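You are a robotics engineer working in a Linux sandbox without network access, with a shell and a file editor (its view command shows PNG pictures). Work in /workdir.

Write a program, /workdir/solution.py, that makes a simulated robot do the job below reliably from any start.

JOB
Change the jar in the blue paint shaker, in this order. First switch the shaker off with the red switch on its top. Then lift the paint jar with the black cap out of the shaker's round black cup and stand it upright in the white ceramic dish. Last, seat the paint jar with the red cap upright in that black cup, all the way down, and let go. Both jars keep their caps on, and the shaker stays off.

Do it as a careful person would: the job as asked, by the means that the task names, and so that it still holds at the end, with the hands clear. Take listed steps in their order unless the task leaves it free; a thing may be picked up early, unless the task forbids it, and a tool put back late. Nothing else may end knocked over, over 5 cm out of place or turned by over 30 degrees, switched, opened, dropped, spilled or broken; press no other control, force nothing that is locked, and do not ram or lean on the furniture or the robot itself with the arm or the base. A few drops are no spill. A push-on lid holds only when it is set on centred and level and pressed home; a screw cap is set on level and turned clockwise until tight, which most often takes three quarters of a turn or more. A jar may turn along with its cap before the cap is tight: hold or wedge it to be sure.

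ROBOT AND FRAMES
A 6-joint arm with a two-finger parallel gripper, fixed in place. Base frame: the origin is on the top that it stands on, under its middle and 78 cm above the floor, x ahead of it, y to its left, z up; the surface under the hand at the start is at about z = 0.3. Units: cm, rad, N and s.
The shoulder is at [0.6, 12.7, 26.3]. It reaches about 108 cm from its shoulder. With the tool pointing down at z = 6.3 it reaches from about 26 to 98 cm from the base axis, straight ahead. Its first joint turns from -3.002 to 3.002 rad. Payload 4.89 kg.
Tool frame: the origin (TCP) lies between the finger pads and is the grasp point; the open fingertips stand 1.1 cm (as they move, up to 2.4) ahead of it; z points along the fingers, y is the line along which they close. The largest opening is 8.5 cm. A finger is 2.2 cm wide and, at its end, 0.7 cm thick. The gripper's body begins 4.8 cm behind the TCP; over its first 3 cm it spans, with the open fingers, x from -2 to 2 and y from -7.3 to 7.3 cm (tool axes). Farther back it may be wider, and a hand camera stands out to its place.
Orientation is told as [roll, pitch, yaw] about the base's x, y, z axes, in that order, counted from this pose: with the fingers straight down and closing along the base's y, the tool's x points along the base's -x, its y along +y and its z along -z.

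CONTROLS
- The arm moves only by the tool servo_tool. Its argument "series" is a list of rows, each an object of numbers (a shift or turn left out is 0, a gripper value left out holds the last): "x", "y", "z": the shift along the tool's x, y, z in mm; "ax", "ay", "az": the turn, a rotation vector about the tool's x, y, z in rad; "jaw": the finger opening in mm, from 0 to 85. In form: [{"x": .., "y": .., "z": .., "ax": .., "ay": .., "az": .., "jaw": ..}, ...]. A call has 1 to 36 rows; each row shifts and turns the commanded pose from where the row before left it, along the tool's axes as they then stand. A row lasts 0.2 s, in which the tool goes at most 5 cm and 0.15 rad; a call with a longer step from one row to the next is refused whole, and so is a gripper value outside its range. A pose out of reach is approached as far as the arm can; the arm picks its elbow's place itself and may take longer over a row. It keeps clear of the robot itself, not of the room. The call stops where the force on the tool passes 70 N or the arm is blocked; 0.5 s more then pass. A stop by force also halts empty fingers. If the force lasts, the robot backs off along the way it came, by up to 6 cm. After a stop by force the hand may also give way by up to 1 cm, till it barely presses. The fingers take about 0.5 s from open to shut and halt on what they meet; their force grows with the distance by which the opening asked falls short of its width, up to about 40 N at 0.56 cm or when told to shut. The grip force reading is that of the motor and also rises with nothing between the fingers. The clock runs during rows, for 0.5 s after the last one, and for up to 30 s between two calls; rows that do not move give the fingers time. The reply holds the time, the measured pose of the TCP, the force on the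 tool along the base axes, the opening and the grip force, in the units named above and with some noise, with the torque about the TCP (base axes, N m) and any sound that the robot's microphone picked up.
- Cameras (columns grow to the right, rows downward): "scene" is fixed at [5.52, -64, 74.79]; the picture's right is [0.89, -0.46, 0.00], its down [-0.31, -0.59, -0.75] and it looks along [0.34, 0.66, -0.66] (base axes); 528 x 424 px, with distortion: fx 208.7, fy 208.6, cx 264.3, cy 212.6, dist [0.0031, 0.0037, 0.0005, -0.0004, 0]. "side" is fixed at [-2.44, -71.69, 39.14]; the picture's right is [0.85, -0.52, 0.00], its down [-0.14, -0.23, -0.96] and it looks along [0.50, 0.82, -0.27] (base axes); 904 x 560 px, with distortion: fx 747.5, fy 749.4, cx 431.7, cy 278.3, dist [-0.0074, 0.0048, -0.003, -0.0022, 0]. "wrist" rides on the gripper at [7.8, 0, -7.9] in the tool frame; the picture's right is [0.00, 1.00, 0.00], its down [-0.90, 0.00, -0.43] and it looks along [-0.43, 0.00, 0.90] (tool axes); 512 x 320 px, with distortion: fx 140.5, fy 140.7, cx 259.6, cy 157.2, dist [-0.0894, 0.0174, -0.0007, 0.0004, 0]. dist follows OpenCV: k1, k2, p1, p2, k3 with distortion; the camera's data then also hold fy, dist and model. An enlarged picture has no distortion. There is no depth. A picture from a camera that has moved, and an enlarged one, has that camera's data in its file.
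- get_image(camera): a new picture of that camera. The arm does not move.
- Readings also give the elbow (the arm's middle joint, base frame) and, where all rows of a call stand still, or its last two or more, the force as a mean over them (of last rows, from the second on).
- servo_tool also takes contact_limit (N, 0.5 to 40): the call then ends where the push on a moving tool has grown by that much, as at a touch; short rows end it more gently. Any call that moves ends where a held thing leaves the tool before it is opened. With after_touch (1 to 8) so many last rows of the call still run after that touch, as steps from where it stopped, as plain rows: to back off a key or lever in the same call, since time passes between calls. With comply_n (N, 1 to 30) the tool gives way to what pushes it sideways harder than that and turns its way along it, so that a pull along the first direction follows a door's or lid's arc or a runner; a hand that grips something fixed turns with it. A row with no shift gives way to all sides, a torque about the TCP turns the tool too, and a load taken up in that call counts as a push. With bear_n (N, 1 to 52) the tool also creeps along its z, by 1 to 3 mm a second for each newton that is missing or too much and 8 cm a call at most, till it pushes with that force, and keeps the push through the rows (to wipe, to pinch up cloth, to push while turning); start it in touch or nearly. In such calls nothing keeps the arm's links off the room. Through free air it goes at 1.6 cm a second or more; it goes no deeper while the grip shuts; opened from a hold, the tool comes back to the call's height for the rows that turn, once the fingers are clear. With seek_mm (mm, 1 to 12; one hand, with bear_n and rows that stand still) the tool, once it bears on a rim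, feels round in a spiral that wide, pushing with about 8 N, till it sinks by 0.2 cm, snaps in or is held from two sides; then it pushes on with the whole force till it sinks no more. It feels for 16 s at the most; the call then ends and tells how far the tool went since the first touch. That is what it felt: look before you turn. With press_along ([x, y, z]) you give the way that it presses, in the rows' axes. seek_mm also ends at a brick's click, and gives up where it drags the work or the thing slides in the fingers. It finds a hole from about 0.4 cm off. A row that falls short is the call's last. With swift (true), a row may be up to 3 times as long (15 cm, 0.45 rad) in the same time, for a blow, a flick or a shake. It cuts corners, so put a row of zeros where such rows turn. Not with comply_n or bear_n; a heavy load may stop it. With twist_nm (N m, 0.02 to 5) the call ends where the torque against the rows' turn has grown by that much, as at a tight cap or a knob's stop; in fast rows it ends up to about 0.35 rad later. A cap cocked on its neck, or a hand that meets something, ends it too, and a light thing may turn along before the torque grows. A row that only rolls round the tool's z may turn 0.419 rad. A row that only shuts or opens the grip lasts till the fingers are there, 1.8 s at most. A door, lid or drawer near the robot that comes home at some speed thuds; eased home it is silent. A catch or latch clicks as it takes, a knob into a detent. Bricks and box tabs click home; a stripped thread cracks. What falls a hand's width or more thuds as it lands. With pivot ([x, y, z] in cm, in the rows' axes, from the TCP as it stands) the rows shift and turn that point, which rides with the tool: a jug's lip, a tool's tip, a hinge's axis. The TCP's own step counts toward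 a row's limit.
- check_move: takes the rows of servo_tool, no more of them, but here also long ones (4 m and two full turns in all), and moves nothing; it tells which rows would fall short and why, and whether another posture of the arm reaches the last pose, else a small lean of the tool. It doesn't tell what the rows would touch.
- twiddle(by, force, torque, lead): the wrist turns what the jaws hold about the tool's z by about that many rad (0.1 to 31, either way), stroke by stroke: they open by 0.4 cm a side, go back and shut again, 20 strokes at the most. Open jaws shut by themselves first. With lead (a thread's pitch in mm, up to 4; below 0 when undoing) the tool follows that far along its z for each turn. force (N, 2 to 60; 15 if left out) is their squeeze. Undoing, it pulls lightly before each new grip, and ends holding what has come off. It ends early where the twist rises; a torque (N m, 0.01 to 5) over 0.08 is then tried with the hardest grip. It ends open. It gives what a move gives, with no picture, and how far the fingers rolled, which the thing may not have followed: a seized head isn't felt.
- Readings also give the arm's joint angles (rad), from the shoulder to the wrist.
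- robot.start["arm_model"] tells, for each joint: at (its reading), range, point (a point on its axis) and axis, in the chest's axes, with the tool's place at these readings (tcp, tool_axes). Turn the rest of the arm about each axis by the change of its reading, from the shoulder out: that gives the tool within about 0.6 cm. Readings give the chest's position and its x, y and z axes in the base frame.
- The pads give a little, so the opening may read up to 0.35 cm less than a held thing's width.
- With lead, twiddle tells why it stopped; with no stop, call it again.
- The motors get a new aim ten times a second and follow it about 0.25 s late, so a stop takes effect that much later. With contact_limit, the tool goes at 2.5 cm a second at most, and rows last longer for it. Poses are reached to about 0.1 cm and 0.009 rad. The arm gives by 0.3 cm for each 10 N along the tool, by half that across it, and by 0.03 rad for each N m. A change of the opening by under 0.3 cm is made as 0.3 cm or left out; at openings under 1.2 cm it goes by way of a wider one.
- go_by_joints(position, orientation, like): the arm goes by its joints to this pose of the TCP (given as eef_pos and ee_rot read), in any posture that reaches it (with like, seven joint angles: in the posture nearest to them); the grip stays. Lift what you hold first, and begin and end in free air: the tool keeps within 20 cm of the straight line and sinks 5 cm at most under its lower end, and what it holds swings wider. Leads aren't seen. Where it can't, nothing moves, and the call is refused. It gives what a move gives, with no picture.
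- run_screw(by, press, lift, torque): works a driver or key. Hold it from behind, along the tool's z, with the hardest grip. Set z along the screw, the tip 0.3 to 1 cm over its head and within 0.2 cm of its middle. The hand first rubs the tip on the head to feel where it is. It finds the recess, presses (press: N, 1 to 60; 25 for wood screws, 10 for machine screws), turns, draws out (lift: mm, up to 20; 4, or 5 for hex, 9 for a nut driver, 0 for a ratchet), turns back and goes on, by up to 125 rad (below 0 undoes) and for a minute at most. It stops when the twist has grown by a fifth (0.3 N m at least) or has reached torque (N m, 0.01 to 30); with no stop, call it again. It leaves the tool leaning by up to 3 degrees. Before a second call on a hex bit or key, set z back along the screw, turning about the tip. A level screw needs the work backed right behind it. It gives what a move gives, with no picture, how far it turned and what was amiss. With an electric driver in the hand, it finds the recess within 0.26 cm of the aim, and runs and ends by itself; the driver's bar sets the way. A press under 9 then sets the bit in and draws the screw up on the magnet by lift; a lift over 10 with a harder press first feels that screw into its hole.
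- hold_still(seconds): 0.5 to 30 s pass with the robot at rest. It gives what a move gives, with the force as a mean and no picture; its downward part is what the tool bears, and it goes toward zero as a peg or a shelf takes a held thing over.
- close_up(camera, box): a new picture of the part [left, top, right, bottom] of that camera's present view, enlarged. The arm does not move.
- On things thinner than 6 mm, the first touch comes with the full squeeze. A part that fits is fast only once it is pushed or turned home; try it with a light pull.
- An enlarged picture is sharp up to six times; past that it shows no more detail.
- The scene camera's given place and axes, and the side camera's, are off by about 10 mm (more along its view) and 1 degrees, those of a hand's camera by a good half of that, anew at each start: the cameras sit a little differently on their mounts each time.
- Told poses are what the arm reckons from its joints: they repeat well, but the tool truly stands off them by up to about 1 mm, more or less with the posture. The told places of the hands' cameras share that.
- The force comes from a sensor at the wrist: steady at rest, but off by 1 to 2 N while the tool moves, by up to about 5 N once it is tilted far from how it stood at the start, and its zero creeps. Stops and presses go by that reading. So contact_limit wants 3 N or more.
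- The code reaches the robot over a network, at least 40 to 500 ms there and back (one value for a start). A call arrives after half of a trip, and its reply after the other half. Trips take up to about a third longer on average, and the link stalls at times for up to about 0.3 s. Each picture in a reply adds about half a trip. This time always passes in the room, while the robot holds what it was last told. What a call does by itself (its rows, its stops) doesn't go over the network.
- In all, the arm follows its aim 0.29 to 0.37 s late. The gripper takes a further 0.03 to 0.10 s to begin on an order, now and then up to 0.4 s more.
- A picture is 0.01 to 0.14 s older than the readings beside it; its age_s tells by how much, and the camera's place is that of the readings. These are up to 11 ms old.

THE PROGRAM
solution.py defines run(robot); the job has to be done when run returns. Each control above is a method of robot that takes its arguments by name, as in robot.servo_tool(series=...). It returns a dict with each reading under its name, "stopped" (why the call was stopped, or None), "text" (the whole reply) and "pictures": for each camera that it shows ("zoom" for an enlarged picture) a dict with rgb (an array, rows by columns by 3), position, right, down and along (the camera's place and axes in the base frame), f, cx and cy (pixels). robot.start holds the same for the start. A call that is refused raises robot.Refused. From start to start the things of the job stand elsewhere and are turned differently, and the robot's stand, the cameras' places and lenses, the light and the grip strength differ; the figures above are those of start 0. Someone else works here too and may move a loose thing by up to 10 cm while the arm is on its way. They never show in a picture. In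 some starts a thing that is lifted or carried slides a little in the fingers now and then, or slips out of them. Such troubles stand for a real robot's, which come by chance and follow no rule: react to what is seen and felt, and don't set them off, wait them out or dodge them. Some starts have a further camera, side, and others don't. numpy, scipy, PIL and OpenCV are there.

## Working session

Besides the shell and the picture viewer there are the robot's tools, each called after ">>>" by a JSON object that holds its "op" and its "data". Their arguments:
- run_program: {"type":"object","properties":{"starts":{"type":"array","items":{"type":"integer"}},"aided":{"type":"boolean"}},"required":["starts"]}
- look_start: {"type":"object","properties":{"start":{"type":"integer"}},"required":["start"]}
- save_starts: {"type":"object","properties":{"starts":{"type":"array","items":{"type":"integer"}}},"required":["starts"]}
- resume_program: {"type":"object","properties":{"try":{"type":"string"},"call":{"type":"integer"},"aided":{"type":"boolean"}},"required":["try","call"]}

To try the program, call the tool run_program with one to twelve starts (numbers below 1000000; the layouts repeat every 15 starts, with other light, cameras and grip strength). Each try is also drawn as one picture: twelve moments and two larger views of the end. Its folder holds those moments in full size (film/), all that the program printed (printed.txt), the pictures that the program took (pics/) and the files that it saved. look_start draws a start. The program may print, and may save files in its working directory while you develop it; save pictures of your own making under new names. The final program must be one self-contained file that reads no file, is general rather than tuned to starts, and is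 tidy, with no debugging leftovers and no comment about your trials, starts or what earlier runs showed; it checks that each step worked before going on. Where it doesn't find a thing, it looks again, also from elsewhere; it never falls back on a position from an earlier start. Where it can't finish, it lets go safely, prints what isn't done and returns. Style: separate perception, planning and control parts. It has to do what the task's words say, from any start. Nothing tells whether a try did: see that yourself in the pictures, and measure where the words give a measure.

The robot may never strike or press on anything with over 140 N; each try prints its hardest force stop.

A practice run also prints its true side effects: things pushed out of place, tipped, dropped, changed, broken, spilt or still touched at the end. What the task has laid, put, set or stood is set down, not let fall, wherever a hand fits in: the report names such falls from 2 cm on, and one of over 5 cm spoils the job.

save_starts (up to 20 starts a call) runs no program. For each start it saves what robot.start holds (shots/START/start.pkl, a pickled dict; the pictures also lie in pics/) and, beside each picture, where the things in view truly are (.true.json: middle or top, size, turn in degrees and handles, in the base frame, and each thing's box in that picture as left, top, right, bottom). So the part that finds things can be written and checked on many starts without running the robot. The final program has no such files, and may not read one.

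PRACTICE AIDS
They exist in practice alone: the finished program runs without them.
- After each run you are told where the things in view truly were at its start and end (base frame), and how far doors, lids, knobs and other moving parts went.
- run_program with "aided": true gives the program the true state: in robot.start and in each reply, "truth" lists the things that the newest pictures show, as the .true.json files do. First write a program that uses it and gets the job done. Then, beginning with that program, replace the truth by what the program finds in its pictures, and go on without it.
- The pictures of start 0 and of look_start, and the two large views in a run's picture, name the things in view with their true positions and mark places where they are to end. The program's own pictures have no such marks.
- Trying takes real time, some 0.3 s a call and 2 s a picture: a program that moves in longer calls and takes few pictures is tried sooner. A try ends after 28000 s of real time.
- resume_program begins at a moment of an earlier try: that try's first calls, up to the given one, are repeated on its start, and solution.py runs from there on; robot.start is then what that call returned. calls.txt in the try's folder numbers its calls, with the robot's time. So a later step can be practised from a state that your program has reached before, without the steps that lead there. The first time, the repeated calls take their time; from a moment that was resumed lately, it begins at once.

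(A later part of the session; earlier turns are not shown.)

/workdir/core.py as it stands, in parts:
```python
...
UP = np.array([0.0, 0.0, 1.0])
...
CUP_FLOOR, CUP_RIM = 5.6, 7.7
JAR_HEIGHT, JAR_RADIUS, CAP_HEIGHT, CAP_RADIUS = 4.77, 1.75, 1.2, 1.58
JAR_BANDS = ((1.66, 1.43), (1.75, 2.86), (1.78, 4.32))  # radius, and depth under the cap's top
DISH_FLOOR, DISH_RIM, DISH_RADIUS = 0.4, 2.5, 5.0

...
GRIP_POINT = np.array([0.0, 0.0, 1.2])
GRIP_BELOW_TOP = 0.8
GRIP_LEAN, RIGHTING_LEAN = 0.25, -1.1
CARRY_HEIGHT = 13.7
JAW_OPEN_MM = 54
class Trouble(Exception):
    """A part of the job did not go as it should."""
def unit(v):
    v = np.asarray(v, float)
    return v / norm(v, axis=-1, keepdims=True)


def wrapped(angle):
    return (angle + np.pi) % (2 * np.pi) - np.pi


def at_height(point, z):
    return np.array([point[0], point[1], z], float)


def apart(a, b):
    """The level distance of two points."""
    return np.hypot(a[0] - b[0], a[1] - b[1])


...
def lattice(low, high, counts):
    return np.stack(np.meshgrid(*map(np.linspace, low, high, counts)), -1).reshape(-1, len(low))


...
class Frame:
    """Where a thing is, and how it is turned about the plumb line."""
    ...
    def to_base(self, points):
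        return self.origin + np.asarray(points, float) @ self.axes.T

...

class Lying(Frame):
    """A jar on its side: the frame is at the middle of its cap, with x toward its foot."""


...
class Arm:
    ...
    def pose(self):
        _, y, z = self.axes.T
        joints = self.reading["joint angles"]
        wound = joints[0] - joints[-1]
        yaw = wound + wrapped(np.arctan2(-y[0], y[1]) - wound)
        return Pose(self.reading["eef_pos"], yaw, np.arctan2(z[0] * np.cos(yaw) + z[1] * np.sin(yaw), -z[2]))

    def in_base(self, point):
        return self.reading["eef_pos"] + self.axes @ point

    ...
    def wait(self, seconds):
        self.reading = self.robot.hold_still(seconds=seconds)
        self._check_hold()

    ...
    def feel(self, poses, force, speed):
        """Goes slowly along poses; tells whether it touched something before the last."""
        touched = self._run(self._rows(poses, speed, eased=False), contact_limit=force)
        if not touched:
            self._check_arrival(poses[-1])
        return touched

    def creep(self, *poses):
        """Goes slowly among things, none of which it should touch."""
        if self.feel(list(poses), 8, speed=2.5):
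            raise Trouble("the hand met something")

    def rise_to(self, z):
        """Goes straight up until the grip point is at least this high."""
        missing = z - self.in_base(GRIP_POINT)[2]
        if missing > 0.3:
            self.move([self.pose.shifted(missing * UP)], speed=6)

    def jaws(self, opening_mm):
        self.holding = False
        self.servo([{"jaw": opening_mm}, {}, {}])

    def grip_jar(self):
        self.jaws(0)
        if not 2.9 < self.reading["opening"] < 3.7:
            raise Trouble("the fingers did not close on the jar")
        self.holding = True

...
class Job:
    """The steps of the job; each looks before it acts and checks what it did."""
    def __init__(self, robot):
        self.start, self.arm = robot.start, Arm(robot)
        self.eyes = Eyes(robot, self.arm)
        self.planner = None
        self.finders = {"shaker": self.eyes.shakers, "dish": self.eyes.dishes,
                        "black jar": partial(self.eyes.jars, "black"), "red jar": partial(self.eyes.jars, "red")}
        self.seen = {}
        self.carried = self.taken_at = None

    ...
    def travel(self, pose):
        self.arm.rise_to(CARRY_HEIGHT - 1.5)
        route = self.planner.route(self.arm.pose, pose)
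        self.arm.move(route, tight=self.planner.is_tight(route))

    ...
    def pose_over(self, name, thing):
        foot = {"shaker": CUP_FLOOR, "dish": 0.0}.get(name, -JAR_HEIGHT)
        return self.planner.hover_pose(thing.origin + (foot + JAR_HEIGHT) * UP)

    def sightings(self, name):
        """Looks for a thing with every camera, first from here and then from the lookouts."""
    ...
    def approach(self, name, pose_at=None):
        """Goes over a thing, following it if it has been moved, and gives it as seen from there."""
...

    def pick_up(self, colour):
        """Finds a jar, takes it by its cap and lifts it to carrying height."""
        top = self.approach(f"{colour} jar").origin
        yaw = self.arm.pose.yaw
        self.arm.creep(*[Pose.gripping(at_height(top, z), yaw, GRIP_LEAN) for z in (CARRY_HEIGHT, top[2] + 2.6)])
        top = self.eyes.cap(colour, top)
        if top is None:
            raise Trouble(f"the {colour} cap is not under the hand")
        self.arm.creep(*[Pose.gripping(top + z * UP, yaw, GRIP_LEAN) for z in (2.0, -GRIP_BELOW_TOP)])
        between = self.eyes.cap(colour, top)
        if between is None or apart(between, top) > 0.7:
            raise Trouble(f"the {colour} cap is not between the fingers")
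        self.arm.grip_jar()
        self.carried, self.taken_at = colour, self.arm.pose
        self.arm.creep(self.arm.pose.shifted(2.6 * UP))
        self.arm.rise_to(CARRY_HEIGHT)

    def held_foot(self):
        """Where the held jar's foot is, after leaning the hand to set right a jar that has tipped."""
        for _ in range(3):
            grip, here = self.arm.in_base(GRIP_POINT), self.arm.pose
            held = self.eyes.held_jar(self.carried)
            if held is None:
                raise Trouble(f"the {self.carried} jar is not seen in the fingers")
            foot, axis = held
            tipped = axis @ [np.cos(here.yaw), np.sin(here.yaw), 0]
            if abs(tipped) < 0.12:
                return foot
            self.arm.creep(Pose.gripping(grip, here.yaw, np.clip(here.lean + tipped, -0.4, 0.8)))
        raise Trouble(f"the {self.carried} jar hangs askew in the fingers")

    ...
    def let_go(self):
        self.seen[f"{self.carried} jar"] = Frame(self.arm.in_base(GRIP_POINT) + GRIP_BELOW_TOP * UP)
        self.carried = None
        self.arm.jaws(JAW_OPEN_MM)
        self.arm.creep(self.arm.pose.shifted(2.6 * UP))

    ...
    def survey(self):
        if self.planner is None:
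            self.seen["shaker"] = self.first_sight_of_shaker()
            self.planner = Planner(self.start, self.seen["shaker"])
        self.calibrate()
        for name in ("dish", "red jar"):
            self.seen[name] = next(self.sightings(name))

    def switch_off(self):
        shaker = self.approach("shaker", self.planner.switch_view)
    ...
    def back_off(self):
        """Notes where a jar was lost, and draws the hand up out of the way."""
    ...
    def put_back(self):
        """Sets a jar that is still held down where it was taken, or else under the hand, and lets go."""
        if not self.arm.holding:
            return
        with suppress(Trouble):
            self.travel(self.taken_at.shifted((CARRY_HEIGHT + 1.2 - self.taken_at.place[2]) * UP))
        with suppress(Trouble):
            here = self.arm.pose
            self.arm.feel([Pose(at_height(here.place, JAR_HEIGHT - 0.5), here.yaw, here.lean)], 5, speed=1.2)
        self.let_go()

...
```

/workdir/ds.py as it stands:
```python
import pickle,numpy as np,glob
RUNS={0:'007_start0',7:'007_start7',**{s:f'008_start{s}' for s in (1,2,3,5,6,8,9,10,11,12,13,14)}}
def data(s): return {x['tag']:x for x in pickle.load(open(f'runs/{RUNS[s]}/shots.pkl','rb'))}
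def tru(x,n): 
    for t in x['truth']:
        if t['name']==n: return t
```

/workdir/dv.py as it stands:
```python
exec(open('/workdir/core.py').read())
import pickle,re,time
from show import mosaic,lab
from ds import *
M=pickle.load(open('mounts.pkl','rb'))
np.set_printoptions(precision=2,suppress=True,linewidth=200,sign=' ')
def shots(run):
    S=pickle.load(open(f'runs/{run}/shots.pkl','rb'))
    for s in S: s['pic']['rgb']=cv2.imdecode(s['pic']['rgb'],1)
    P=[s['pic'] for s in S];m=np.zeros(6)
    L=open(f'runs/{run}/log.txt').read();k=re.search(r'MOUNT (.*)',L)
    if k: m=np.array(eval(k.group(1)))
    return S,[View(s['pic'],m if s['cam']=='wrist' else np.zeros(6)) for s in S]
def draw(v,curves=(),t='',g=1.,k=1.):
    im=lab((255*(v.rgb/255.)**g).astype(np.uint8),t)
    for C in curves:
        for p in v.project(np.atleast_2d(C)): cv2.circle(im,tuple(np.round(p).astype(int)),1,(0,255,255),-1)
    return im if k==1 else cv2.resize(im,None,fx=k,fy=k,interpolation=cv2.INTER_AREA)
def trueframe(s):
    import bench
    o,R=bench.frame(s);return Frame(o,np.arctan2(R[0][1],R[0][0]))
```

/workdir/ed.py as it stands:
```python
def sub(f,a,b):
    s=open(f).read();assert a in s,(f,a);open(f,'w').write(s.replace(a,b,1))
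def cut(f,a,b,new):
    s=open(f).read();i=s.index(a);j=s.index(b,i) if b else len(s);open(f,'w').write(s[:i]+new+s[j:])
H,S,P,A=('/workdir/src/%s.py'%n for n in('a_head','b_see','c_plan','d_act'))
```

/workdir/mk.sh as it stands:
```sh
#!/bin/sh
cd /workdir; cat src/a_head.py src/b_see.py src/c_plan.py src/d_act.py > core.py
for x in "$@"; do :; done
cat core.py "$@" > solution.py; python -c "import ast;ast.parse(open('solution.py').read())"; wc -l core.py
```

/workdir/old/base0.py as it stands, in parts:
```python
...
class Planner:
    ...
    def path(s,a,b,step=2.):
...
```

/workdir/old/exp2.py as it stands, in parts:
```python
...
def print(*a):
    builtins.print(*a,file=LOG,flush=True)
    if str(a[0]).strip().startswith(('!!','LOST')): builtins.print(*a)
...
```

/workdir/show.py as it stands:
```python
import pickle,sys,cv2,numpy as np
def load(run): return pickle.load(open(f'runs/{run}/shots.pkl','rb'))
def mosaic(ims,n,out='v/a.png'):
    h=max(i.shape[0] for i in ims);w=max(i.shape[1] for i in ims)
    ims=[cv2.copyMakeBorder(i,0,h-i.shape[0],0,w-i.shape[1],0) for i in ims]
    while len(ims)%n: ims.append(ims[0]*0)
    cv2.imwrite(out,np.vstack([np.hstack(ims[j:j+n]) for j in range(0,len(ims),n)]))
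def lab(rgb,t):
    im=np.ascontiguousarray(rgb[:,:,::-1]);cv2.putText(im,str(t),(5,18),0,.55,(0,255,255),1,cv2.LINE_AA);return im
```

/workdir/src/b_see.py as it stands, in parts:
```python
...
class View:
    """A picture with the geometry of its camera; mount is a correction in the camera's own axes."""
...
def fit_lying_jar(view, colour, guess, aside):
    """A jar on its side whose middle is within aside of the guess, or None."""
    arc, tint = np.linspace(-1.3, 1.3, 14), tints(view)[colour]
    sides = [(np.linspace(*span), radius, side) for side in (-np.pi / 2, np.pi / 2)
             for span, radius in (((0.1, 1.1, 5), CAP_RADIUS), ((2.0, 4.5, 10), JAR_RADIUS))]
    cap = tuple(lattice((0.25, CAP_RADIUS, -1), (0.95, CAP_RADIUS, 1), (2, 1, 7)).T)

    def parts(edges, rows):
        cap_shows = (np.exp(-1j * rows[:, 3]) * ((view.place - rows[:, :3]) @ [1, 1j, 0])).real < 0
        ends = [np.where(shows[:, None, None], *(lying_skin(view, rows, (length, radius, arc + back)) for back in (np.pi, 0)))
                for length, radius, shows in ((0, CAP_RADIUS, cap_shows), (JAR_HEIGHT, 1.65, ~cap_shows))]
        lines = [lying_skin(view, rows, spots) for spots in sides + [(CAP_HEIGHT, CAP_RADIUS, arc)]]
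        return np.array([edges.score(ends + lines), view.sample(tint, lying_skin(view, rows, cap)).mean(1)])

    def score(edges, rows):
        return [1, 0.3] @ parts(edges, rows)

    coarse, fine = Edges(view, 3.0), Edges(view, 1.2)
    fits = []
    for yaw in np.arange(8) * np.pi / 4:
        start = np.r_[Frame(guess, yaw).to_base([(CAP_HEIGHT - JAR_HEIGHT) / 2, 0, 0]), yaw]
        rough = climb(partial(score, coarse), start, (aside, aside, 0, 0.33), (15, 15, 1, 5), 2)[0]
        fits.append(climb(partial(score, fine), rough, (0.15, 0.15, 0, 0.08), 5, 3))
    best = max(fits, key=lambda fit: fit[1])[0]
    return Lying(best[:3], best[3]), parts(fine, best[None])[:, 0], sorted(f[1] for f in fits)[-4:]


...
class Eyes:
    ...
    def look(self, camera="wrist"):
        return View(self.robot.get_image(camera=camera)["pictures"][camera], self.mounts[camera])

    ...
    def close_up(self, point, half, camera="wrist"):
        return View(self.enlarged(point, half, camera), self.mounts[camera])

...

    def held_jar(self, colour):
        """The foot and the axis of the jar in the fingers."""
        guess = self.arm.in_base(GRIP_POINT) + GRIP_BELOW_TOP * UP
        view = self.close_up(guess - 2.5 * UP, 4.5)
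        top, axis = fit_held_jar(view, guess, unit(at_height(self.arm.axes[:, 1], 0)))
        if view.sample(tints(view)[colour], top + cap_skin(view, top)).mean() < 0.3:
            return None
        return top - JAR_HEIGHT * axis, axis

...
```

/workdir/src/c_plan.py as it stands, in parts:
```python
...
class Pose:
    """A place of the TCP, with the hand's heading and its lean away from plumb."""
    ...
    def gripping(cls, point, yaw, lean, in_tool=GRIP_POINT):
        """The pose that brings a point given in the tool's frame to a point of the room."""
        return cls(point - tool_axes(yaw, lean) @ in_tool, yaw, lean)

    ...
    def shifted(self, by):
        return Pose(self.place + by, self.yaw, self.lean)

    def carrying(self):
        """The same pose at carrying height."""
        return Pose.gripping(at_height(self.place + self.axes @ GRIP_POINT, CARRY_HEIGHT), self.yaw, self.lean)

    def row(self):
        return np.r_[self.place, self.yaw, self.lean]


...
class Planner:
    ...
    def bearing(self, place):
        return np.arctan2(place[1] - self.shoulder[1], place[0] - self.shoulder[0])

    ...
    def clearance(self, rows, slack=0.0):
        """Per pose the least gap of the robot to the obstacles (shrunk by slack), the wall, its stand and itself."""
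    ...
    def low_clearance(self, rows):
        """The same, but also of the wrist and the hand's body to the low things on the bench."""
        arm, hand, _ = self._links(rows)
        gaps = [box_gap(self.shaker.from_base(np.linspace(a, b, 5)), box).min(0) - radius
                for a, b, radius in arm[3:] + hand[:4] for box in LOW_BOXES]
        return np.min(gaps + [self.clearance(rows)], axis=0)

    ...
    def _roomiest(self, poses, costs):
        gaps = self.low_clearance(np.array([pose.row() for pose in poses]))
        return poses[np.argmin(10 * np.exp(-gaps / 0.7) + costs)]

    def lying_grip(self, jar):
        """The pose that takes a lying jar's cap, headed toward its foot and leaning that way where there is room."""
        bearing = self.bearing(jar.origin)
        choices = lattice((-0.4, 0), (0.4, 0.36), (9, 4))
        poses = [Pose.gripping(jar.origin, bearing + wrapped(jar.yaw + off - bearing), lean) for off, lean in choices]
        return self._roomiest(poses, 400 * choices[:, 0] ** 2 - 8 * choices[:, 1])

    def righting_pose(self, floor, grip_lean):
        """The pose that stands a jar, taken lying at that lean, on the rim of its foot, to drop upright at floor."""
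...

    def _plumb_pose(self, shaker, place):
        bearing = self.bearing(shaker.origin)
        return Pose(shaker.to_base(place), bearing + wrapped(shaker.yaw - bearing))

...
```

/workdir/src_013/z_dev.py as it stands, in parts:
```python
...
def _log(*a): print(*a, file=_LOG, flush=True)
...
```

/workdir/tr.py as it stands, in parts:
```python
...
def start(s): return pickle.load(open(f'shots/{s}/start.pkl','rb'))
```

View /workdir/v/a.png

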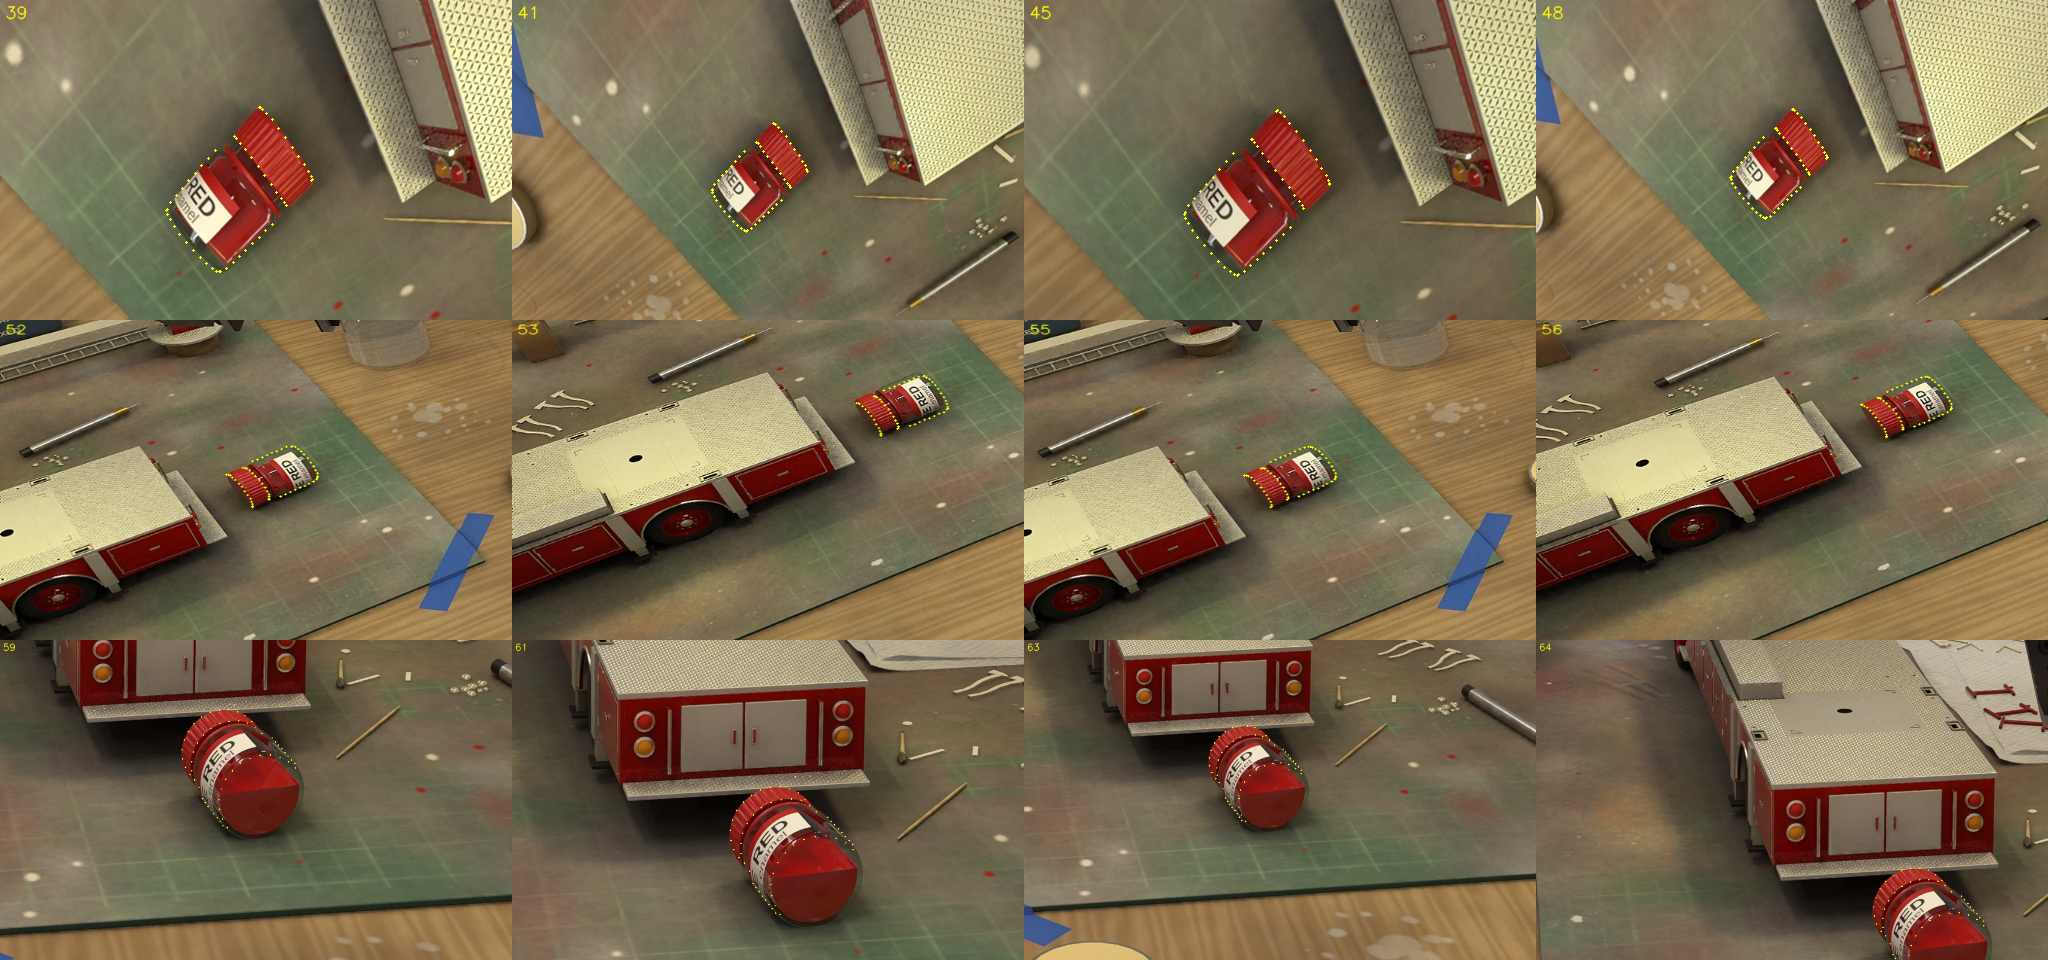

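```bash
cd /workdir && cat > capcases.py <<'E'
from dv import *
import glob,os
def capcases(pattern):
    out=[]
    for d in sorted(glob.glob(pattern)):
        run=d[5:]
        if not os.path.exists(d+'/shots.pkl'): continue
        S,V=shots(run);cal=False
        for l in open(d+'/log.txt'):
            if l.startswith('MOUNT'): cal=True
            m=re.search(r'fit_cap V(\d+) (\w+) \[(.*?)\] (\S+) (\S+) -> (.*)',l)
            if m:
                n=int(m.group(1));g=np.array(m.group(3).split(),float);col=m.group(2)
                T={t['name']:t for t in S[n]['truth'] or []}
                out.append(dict(run=run,n=n,cam=S[n]['cam'],v=V[n] if cal else View(S[n]['pic']),col=col,g=g,aside=float(m.group(4)),rise=float(m.group(5)),res=m.group(6),jar=T.get(col+' paint jar'),cap=T.get(col+' paint jar cap')))
    return out
def along_ray(v,g,z): return v.place+(g-v.place)*(z-v.place[2])/(g-v.place)[2]
def kind(c):
    j=c['jar']
    if j is None: return 'other'
    r=unit(c['g']-c['v'].place);d=np.array(j['centre'])-c['v'].place
    if norm(d-(d@r)*r)>4.5: return 'other'
    return 'lying' if 60<j['tilt']<120 else 'standing'
E
cat > t37.py <<'E'
from capcases import *
C=capcases('runs/01[13]_start*');print(len(C));R={};seen=set()
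for c in C:
    key=(c['run'],c['cam'],tuple(np.round(c['g']/2)),tuple(np.round(c['v'].place/3)))
    if key in seen: continue
    seen.add(key)
    f,p,al=fit_lying_jar(c['v'],c['col'],along_ray(c['v'],c['g'],2.0),2.0)
    R.setdefault((c['col'],kind(c),c['cam']),[]).append((round(p[0],2),round(p[1],2),c['run'][9:],c['n']))
for k in sorted(R):
    r=sorted([x for x in R[k] if x[1]>0.6],reverse=True);print(k,len(R[k]),len(r),' '.join('%.2f/%.1f(%s:%d)'%x for x in (r[:7] if k[1]!='lying' else r[::-1][:7])))
E
time python t37.py
```

```text
492
('black', 'standing', 'wrist') 72 72 0.56/0.9(24:29) 0.52/1.0(42:23) 0.52/1.0(30:21) 0.51/1.0(29:35) 0.51/1.0(27:24) 0.51/1.0(27:23) 0.51/1.0(23:19)
('red', 'lying', 'scene') 2 2 0.63/1.0(41:52) 0.64/1.0(41:55)
('red', 'lying', 'side') 4 4 0.48/1.0(41:61) 0.67/1.0(41:59) 0.68/1.0(41:63) 0.68/1.0(41:78)
('red', 'lying', 'wrist') 23 23 0.50/1.0(41:393) 0.54/1.0(41:243) 0.57/1.0(41:102) 0.57/1.0(41:244) 0.57/1.0(41:391) 0.59/1.0(41:142) 0.60/1.0(41:104)
('red', 'other', 'scene') 7 7 0.68/0.9(41:56) 0.66/0.9(41:53) 0.65/0.9(41:68) 0.63/0.8(41:69) 0.62/0.8(41:54) 0.58/0.9(41:109) 0.57/1.0(41:57)
('red', 'other', 'side') 6 4 0.64/0.9(41:79) 0.55/0.9(41:64) 0.50/0.8(41:60) 0.49/0.7(41:62)
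('red', 'other', 'wrist') 35 23 0.64/0.6(41:166) 0.61/0.6(41:163) 0.57/0.9(41:227) 0.57/0.9(41:82) 0.57/0.9(41:84) 0.54/0.9(41:251) 0.53/0.8(41:292)
('red', 'standing', 'wrist') 94 94 0.59/0.9(26:18) 0.58/1.0(28:16) 0.58/1.0(30:15) 0.58/1.0(36:23) 0.57/1.0(15:13) 0.57/0.9(42:17) 0.57/0.9(20:13)
real	1m50.524s
user	1m49.607s
sys	0m0.870s
```

```bash
cd /workdir && cat > e5.py <<'E'
from ed import *
sub(A,'''        foot = {"shaker": CUP_FLOOR''','''        if isinstance(thing, Lying):
            return self.planner.lying_grip(thing).carrying()
        foot = {"shaker": CUP_FLOOR''')
cut(A,'    def pick_up(','    def held_foot(','''    def lift(self, colour):
        self.arm.grip_jar()
        self.carried, self.taken_at = colour, self.arm.pose
        self.arm.creep(self.arm.pose.shifted(2.6 * UP))
        self.arm.rise_to(CARRY_HEIGHT)

    def stand_up(self, colour, jar):
        """Takes a toppled jar and stands it on its foot: the black one in the dish, the red one where it stood."""
        grip = self.planner.lying_grip(jar)
        self.travel(grip.carrying())
        self.arm.creep(grip.shifted(5 * UP))
        jar = self.eyes.lying_jar(colour, jar)
        if jar is None or apart(jar.origin, self.arm.in_base(GRIP_POINT)) > 2:
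            raise Trouble(f"the toppled {colour} jar is not under the hand")
        grip = self.planner.lying_grip(jar)
        self.arm.creep(grip.shifted(4 * UP), grip)
        self.lift(colour)
        try:
            floor = self.approach("dish").origin if colour == "black" else at_height(self.red_jar_place, 0.2)
            stand = self.planner.righting_pose(floor, grip.lean)
            self.travel(stand.carrying())
            self.arm.creep(stand.shifted(1.2 * UP))
            if not self.arm.feel([stand.shifted(-0.9 * UP)], 4, speed=1.0):
                raise Trouble("there is nothing under the jar")
        except Trouble:
            self.put_back()
            raise
        self.let_go()
        self.seen[f"{colour} jar"] = Frame(floor + JAR_HEIGHT * UP)

    def pick_up(self, colour):
        """Finds a jar, takes it by its cap and lifts it to carrying height."""
        jar = self.approach(f"{colour} jar")
        if isinstance(jar, Lying):
            self.stand_up(colour, jar)
            jar = self.approach(f"{colour} jar")
        if isinstance(jar, Lying):
            raise Trouble(f"the {colour} jar fell over again")
        top, yaw = jar.origin, self.arm.pose.yaw
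        self.arm.creep(*[Pose.gripping(at_height(top, z), yaw, GRIP_LEAN) for z in (CARRY_HEIGHT, top[2] + 2.6)])
        top = self.eyes.cap(colour, top)
        if top is None:
            raise Trouble(f"the {colour} cap is not under the hand")
        self.arm.creep(*[Pose.gripping(top + z * UP, yaw, GRIP_LEAN) for z in (2.0, -GRIP_BELOW_TOP)])
        between = self.eyes.cap(colour, top)
        if between is None or apart(between, top) > 0.7:
            raise Trouble(f"the {colour} cap is not between the fingers")
        self.lift(colour)

''')
sub(A,"self.carried = self.taken_at = None","self.carried = self.taken_at = self.red_jar_place = None")
sub(A,'''            self.seen[name] = next(self.sightings(name))
''','''            self.seen[name] = next(self.sightings(name))
        self.red_jar_place = self.seen["red jar"].origin
''')
sub(A,"self.travel(self.taken_at.shifted((CARRY_HEIGHT + 1.2 - self.taken_at.place[2]) * UP))","self.travel(self.taken_at.carrying())")
sub(A,"at_height(here.place, JAR_HEIGHT - 0.5)","at_height(here.place, 2.4)")
sub(S,'''    def held_jar(self, colour):''','''    def lying_jar(self, colour, jar):
        middle = jar.to_base([(JAR_HEIGHT - CAP_HEIGHT) / 2, 0, 0])
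        return fit_lying_jar(self.close_up(middle, 5), colour, middle, 2.0)[0]

    def held_jar(self, colour):''')
E
python e5.py; cat > src/z_lay.py <<'E'


# ---- development only: topple jars, photograph them, stand them up again by the truth
def _truth(job, name):
    for cam in ('wrist', 'scene'):
        job.arm.robot.get_image(camera=cam)
        T = {t['name']: t for t in _SHOTS[-1]['truth']}
        if name + ' paint jar' in T and name + ' paint jar cap' in T: return T[name + ' paint jar'], T[name + ' paint jar cap']
    return None, None
def _lay(robot):
    job = Job(robot); job.survey(); job.switch_off()
    rng = np.random.default_rng(int(abs(robot.start['pictures']['scene']['position'][0]) * 1000))
    F = job.planner.shaker
    for colour in ('black', 'red'):
        for k in range(4):
            if colour == 'red' and k == 3: break
            try:
                job.pick_up(colour)
                spots = [(-29, -11), (-52, -14), (-33, -16), (-54, -3), (-28, 6), (-34, -13)]
                spot = F.to_base(np.r_[spots[rng.integers(len(spots))] + rng.uniform(-2, 2, 2), 0])
                if apart(spot, job.seen['dish'].origin) < 11: spot = F.to_base([-31, -12, 0])
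                if colour == 'black' and k == 3: spot = job.seen['dish'].origin
                for _ in range(50):
                    yaw = job.planner.bearing(spot) + rng.uniform(-2.2, 2.2)
                    p = Pose.gripping(at_height(spot, 5.2), yaw, -0.55)
                    if colour == 'black' and k == 3: p = p.shifted(-2.0 * np.array([np.cos(yaw), np.sin(yaw), 0]))
                    if job.planner.low_clearance(p.row()[None])[0] > 1.5: break
                job.travel(p.carrying()); job.arm.creep(p); job.carried = None; job.arm.jaws(JAW_OPEN_MM); job.arm.wait(2.0); job.arm.rise_to(CARRY_HEIGHT)
                j, c = _truth(job, colour); _log('TRUTH', j, c)
                if not 60 < j['tilt'] < 120:
                    job.seen[colour + ' jar'] = Frame(np.array(c['centre']) + 0.6 * UP); continue
                mid, cap = np.array(j['centre']), np.array(c['centre'])
                for n in range(3):
                    for _ in range(50):
                        at = at_height(mid + np.r_[rng.uniform(-9, 9, 2), 0] * (n > 0), CARRY_HEIGHT)
                        p = Pose.gripping(at, job.planner.bearing(at) + rng.uniform(-1.5, 1.5), GRIP_LEAN)
                        if job.planner.clearance(p.row())[0] > 2: break
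                    job.travel(p)
                    for cam in (job.eyes.cameras if n == 2 else ['wrist']):
                        v = job.eyes.look(cam)
                        g = v.place + (mid - v.place) * (JAR_HEIGHT - v.place[2]) / (mid - v.place)[2]
                        w = job.eyes.close_up(g, 5, cam); _log('LYING', colour, v.n, w.n, mid.tolist(), cap.tolist())
                j, c = _truth(job, colour); mid, cap = np.array(j['centre']), np.array(c['centre'])
                jar = Lying(at_height(cap, 2.0), np.arctan2(*(mid - cap)[1::-1]))
                def stub(colour, jar):
                    w = job.eyes.close_up(jar.to_base([1.8, 0, 0]), 5); _log('LYING', colour, -1, w.n, mid.tolist(), cap.tolist()); return jar
                job.eyes.lying_jar = stub
                job.stand_up(colour, jar); job.arm.rise_to(CARRY_HEIGHT); _log('STOOD', *_truth(job, colour))
            except Trouble as t:
                print(colour, k, t); job.back_off()
        job.arm.rise_to(CARRY_HEIGHT)
_run = _lay
E
./mk.sh src/z_dev.py src/z_lay.py
```

```text
1203 core.py
```

>>> {"op": "run_program", "data": {"starts": [36,40], "aided": true}}

```text
start 36: the program ran to its end; ended at 192 s after 113 calls; force stops 0; side effects: paint black tipped; picture: runs/014_start36/film.png
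truly, at the start (base frame, cm): paint shaker switch middle [74.0, 17.9, 5.1], turned to 14.0 degrees (shut -14.0, open 14.0); black paint jar middle [75.7, 23.0, 7.8], turned -95.0 degrees; thinner dish middle [23.0, -28.9, 1.2], turned 52.0 degrees; red paint jar middle [53.7, -15.6, 2.5], turned -45.0 degrees; shaker well top [75.6, 23.0, 5.6], turned -92.0 degrees; red paint jar cap middle [53.7, -15.6, 4.5], turned -45.0 degrees; cocktail stick middle [54.7, -2.2, 0.4], turned -45.0 degrees; boom middle [65.7, 10.7, 4.9], turned to 0.0 degrees (shut 0.0, open 45.0); rear left wheel middle [41.2, -4.7, 2.5], turned to -0.0 degrees (shut 0.0, open 360.0); boom extension middle [62.6, 13.8, 5.0], slid to 0.0 (shut 0.0, open 15.0); pin drill middle [59.7, 4.8, 0.7], turned -45.0 degrees; boom turntable middle [73.2, 3.2, 3.0], turned -45.0 degrees; rinsing jar middle [75.0, -12.7, 4.3], turned -45.0 degrees; model fire axe middle [53.0, 11.6, 0.4], turned -45.0 degrees; model fire axe middle [52.1, 11.8, 0.4], turned -45.0 degrees; wooden stand middle [73.2, 3.2, 1.4], turned -45.0 degrees
truly, at the end (base frame, cm): paint shaker switch middle [74.0, 17.9, 5.1], turned to -14.0 degrees (shut -14.0, open 14.0); black paint jar middle [53.4, 8.4, 2.8], turned 9.0 degrees; thinner dish middle [23.0, -28.9, 1.2], turned 52.0 degrees; red paint jar middle [61.2, -5.8, 2.8], turned -162.0 degrees; shaker well top [75.4, 23.1, 5.6], turned -136.0 degrees; red paint jar cap middle [60.9, -6.9, 4.3], turned -162.0 degrees; cocktail stick middle [54.7, -2.2, 0.4], turned -45.0 degrees; rinsing jar middle [75.0, -12.7, 4.3], turned -45.0 degrees; black paint jar cap middle [53.7, 7.2, 4.3], turned 9.0 degrees; pin drill middle [59.7, 4.8, 0.7], turned -45.0 degrees; lamp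 bowl middle [56.2, 4.3, 0.4], turned -45.0 degrees; lamp bowl middle [55.4, 4.2, 0.4], turned -45.0 degrees; lamp bowl middle [55.7, 4.6, 0.4], turned -45.0 degrees; marker lamp middle [56.2, 4.9, 0.4], turned -45.0 degrees; marker lamp middle [56.4, 5.2, 0.4], turned -45.0 degrees; lamp bowl middle [55.8, 5.1, 0.4], turned -45.0 degrees
truly, parts that move: paint shaker switch turns from -14 (shut) to 14 (open) degrees: 14 at the start, -14 to 14 on the way, -14 at the end; boom turns from 0 (shut) to 45 (open) degrees: 0 at the start, 0 to 0 on the way, 0 at the end; rear left wheel turns from 0 (shut) to 360 (open) degrees: -0 at the start, -0 to -0 on the way, -0 at the end; boom extension slides from 0 (shut) to 150 (open) mm: 0 at the start, 0 to 0 on the way, 0 at the end; shaker cup turns from 0 (shut) to 360 (open) degrees: 84101.4 at the start, 84101.4 to 103229 on the way, 103229 at the end; rear right wheel turns from 0 (shut) to 360 (open) degrees: -0 at the start, -0 to -0 on the way, -0 at the end
black 1 the black cap is not between the fingers
black 2 the black cap is not between the fingers
black 3 the black cap is not under the hand
red 1 the red cap is not between the fingers
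red 2 the red cap is not under the hand

start 40: the program ran to its end; ended at 272 s after 134 calls; force stops 0; side effects: paint black tipped; picture: runs/014_start40/film.png
truly, at the start (base frame, cm): paint shaker switch middle [40.3, -65.0, 5.1], turned to 14.0 degrees (shut -14.0, open 14.0); black paint jar middle [42.7, -70.0, 7.8], turned -179.0 degrees; thinner dish middle [48.9, 1.9, 1.2], turned 20.0 degrees; red paint jar middle [31.0, -27.0, 2.5], turned 180.0 degrees; shaker well top [42.7, -70.0, 5.6], turned -177.0 degrees; styrene strip middle [4.9, -70.6, 23.2], turned 179.0 degrees; top left parts cabinet drawer middle [3.1, -71.7, 24.8], slid to 0.0 (shut 0.0, open 12.5); styrene strip middle [1.3, -70.6, 23.2], turned -178.0 degrees; styrene rod middle [-4.8, -70.7, 23.5], turned 179.0 degrees; top second parts cabinet drawer middle [-6.6, -71.7, 24.8], slid to 0.0 (shut 0.0, open 12.5); styrene rod middle [-8.4, -70.6, 23.5], turned -178.0 degrees; second left parts cabinet drawer middle [3.1, -71.7, 17.5], slid to 0.0 (shut 0.0, open 12.5); styrene strip middle [4.9, -70.6, 15.9], turned 179.0 degrees; styrene strip middle [1.3, -70.6, 15.9], turned -178.0 degrees; stirring stick middle [16.8, -57.5, 6.8], turned 176.0 degrees; rinsing jar middle [18.0, -44.0, 4.3], turned -180.0 degrees
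truly, at the end (base frame, cm): paint shaker switch middle [40.3, -65.0, 5.1], turned to -14.0 degrees (shut -14.0, open 14.0); black paint jar middle [37.7, -15.7, 2.8], turned -41.0 degrees; thinner dish middle [48.9, 1.9, 1.2], turned 20.0 degrees; red paint jar middle [49.0, -40.1, 2.8], turned 144.0 degrees; shaker well top [43.0, -70.3, 5.6], turned -89.0 degrees; red paint jar cap middle [50.1, -40.6, 4.3], turned 144.0 degrees; plastic disc middle [49.2, -38.6, 0.3], turned 180.0 degrees; rear right wheel middle [47.7, -32.7, 2.5], turned to -0.0 degrees (shut 0.0, open 360.0); plastic offcut middle [45.7, -40.5, 0.4], turned 180.0 degrees; putty stick middle [46.5, -37.6, 0.5], turned 180.0 degrees; model fire axe middle [53.1, -43.7, 0.4], turned 180.0 degrees; plastic offcut middle [45.6, -38.4, 0.4], turned 180.0 degrees; model fire axe middle [53.8, -43.1, 0.4], turned 180.0 degrees; model fire axe middle [51.5, -45.2, 0.4], turned 180.0 degrees; lamp bowl middle [45.2, -43.1, 0.4], turned -180.0 degrees; model fire axe middle [50.7, -45.7, 0.4], turned 180.0 degrees
truly, parts that move: paint shaker switch turns from -14 (shut) to 14 (open) degrees: 14 at the start, -14 to 14 on the way, -14 at the end; top left parts cabinet drawer slides from 0 (shut) to 125 (open) mm: 0 at the start, 0 to 0 on the way, 0 at the end; top second parts cabinet drawer slides from 0 (shut) to 125 (open) mm: 0 at the start, 0 to 0 on the way, 0 at the end; second left parts cabinet drawer slides from 0 (shut) to 125 (open) mm: 0 at the start, 0 to 0 on the way, 0 at the end; rear left wheel turns from 0 (shut) to 360 (open) degrees: -0 at the start, -0 to -0 on the way, -0 at the end; rear right wheel turns from 0 (shut) to 360 (open) degrees: -0 at the start, -0 to -0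 on the way, -0 at the end; front left wheel turns from 0 (shut) to 360 (open) degrees: -0 at the start, -0 to -0 on the way, -0 at the end; boom turns from 0 (shut) to 45 (open) degrees: 0 at the start, 0 to 0 on the way, 0 at the end
black 1 the black cap is not between the fingers
black 2 the black cap is not under the hand
black 3 the black cap is not between the fingers
red 1 the red cap is not under the hand
red 2 the red cap is not under the hand
```

```bash
cd /workdir && grep -n "TRUTH\|STOOD\|TROUBLE" runs/014_start*/log.txt | cut -c1-330; grep -B8 -m1 TRUTH runs/014_start36/log.txt | cut -c1-200; cat > t38.py <<'E'
from dv import *
ims=[]
for r in ('014_start36','014_start40'):
    S,V=shots(r)
    ims+=[cv2.resize(draw(V[n],t=str(n)),(512,320)) for n in range(len(S)-6,len(S))]
mosaic(ims,4)
E
python t38.py
```

```text
runs/014_start36/log.txt:96:TRUTH {'name': 'black paint jar', 'centre': [53.4, 8.4, 2.8], 'size': [3.5, 3.5, 4.4], 'yaw': 9.0, 'tilt': 39, 'foot_top_z': [-0.1, 5.7]} {'name': 'black paint jar cap', 'centre': [53.7, 7.2, 4.3], 'size': [3.3, 3.3, 1.2], 'yaw': 9.0, 'tilt': 39, 'foot_top_z': [2.7, 5.9]}
runs/014_start36/log.txt:109:!! TROUBLE the black cap is not between the fingers
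runs/014_start36/log.txt:125:!! TROUBLE the black cap is not between the fingers
runs/014_start36/log.txt:139:!! TROUBLE the black cap is not under the hand
runs/014_start36/log.txt:165:TRUTH {'name': 'red paint jar', 'centre': [61.2, -5.8, 2.8], 'size': [3.5, 3.5, 4.4], 'yaw': -162.0, 'tilt': 39, 'foot_top_z': [-0.5, 6.1]} {'name': 'red paint jar cap', 'centre': [60.9, -6.9, 4.3], 'size': [3.3, 3.3, 1.2], 'yaw': -162.0, 'tilt': 39, 'foot_top_z': [2.4, 6.2]}
runs/014_start36/log.txt:178:!! TROUBLE the red cap is not between the fingers
runs/014_start36/log.txt:192:!! TROUBLE the red cap is not under the hand
runs/014_start40/log.txt:108:TRUTH {'name': 'black paint jar', 'centre': [37.7, -15.7, 2.8], 'size': [3.5, 3.5, 4.4], 'yaw': -41.0, 'tilt': 39, 'foot_top_z': [-0.5, 6.1]} {'name': 'black paint jar cap', 'centre': [38.9, -15.6, 4.3], 'size': [3.3, 3.3, 1.2], 'yaw': -41.0, 'tilt': 39, 'foot_top_z': [2.4, 6.2]}
runs/014_start40/log.txt:121:!! TROUBLE the black cap is not between the fingers
runs/014_start40/log.txt:135:!! TROUBLE the black cap is not under the hand
runs/014_start40/log.txt:151:!! TROUBLE the black cap is not between the fingers
runs/014_start40/log.txt:177:TRUTH {'name': 'red paint jar', 'centre': [49.0, -40.1, 2.8], 'size': [3.5, 3.5, 4.4], 'yaw': 144.0, 'tilt': 39, 'foot_top_z': [-0.2, 5.8]} {'name': 'red paint jar cap', 'centre': [50.1, -40.6, 4.3], 'size': [3.3, 3.3, 1.2], 'yaw': 144.0, 'tilt': 39, 'foot_top_z': [2.7, 6.0]}
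runs/014_start40/log.txt:188:!! TROUBLE the red cap is not under the hand
runs/014_start40/log.txt:204:!! TROUBLE the red cap is not under the hand
  [55] servo 6 8 t 73.7 [75.82, 22.63, 13.35] F [0.7, -0.1, -0.6] op 3.25 29.6   
  [56] servo 2  t 74.9 [75.81, 22.65, 14.89] F [0.8, -0.4, -0.4] op 3.25 29.9   
# travel P(53.69 6.58 14.72 y-1.39 l-0.55)
  [57] servo 35  t 82.8 [53.68, 6.6, 14.55] F [0.7, -0.3, -0.4] op 3.25 29.9   
  [58] servo 17 8 t 87.0 [53.71, 6.59, 6.21] F [1.1, -0.4, 0.6] op 3.25 30.4   
  [59] servo 3  t 88.6 [53.71, 6.59, 6.19] F [0.9, -0.3, 1.1] op 5.45 0.0   
  [60] hold_ 0  t 91.3 [53.71, 6.59, 6.19] F [0.7, -0.4, 0.8] op 5.45 0.0   
  [61] servo 10  t 94.0 [53.69, 6.62, 14.73] F [0.9, -0.5, 0.4] op 5.45 0.2   
TRUTH {'name': 'black paint jar', 'centre': [53.4, 8.4, 2.8], 'size': [3.5, 3.5, 4.4], 'yaw': 9.0, 'tilt': 39, 'foot_top_z': [-0.1, 5.7]} {'name': 'black paint jar cap', 'centre': [53.7, 7.2, 4.3], 's
```

View /workdir/v/a.png

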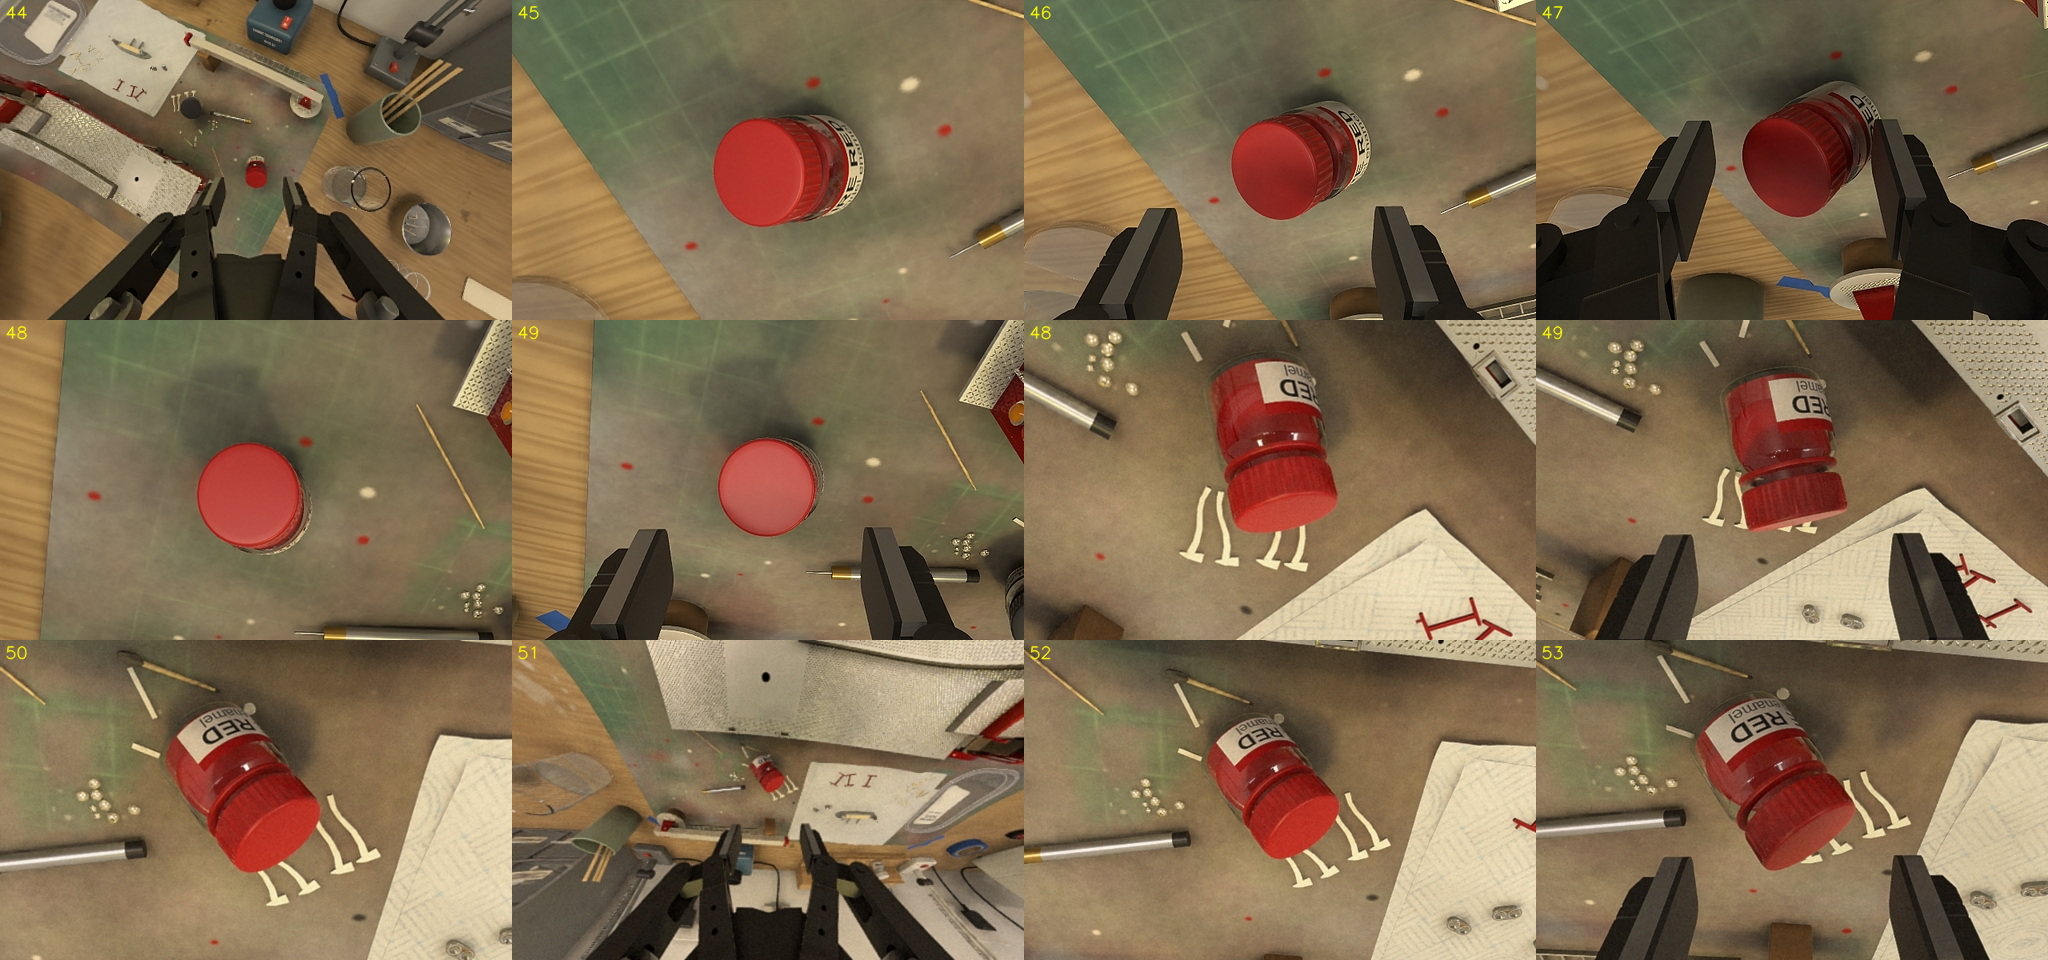

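```bash
cd /workdir && cat > e6.py <<'E'
from ed import *
cut(H,'class Lying(',None,'''class Toppled(Frame):
    """A jar that is not upright, given by the middle of its cap; its foot is tilted out toward the frame's x."""

    def __init__(self, origin, yaw, tilt):
        super().__init__(origin, yaw)
        self.tilt = tilt
''')
sub(H,'''DISH_FLOOR, DISH''','''TOPPLED_RESTS = ((0.68, 4.25), (np.pi / 2, 2.0))  # on the bevel of its foot or on its side: tilt, height of the cap
DISH_FLOOR, DISH''')
cut(P,'    def lying_grip(','    def _plumb_pose(','''    def toppled_grip(self, jar):
        """The pose that takes a toppled jar's cap, headed toward its foot and leaning that way where there is room."""
        bearing = self.bearing(jar.origin)
        choices = lattice((-0.4, 0), (0.4, 0.36), (9, 4))
        poses = [Pose.gripping(jar.origin, bearing + wrapped(jar.yaw + off - bearing), lean) for off, lean in choices]
        return self._roomiest(poses, 400 * choices[:, 0] ** 2 - 8 * choices[:, 1])

    def righting_pose(self, floor, upright_lean):
        """The pose that sets a jar on its foot at floor, as nearly at the lean that holds it upright as can be."""
        lean = max(upright_lean, LOWEST_LEAN)
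        tilt, length = lean - upright_lean, JAR_HEIGHT - CAP_HEIGHT / 2
        grip = (-length * np.sin(tilt) - JAR_RADIUS * (1 - np.cos(tilt)), 0,
                length * np.cos(tilt) + JAR_RADIUS * np.sin(tilt))
        turns = np.radians(np.arange(-120, 121, 10))
        poses = [Pose.gripping(Frame(floor, yaw).to_base(grip), yaw, lean) for yaw in self.bearing(floor) + turns]
        return self._roomiest(poses, turns ** 2)

''')
sub(H,"GRIP_LEAN, RIGHTING_LEAN","GRIP_LEAN, LOWEST_LEAN")
s=open(A).read().replace('Lying','Toppled').replace('lying_grip','toppled_grip').replace('lying_jar','toppled_jar').replace("righting_pose(floor, grip.lean)","righting_pose(floor, grip.lean - jar.tilt)");open(A,'w').write(s)
s=open(S).read().replace('Lying(best[:3], best[3])','Toppled(best[:3], best[3], np.pi / 2)').replace('def lying_jar(','def toppled_jar(');open(S,'w').write(s)
Z='/workdir/src/z_lay.py'
sub(Z,"p = Pose.gripping(at_height(spot, 5.2), yaw, -0.55)","p = Pose.gripping(at_height(spot, 5.2), yaw, -0.55 if k == 1 else -0.95)")
sub(Z,"if not 60 < j['tilt'] < 120:","if not 25 < j['tilt'] < 120:")
sub(Z,"jar = Lying(at_height(cap, 2.0), np.arctan2(*(mid - cap)[1::-1]))","jar = Toppled(cap, np.arctan2(*(mid - cap)[1::-1]), np.radians(j['tilt']))")
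sub(Z,"job.eyes.lying_jar = stub","job.eyes.toppled_jar = stub")
sub(Z,"jar.to_base([1.8, 0, 0])","mid")
E
python e6.py; ./mk.sh src/z_dev.py src/z_lay.py
```

```text
1208 core.py
```

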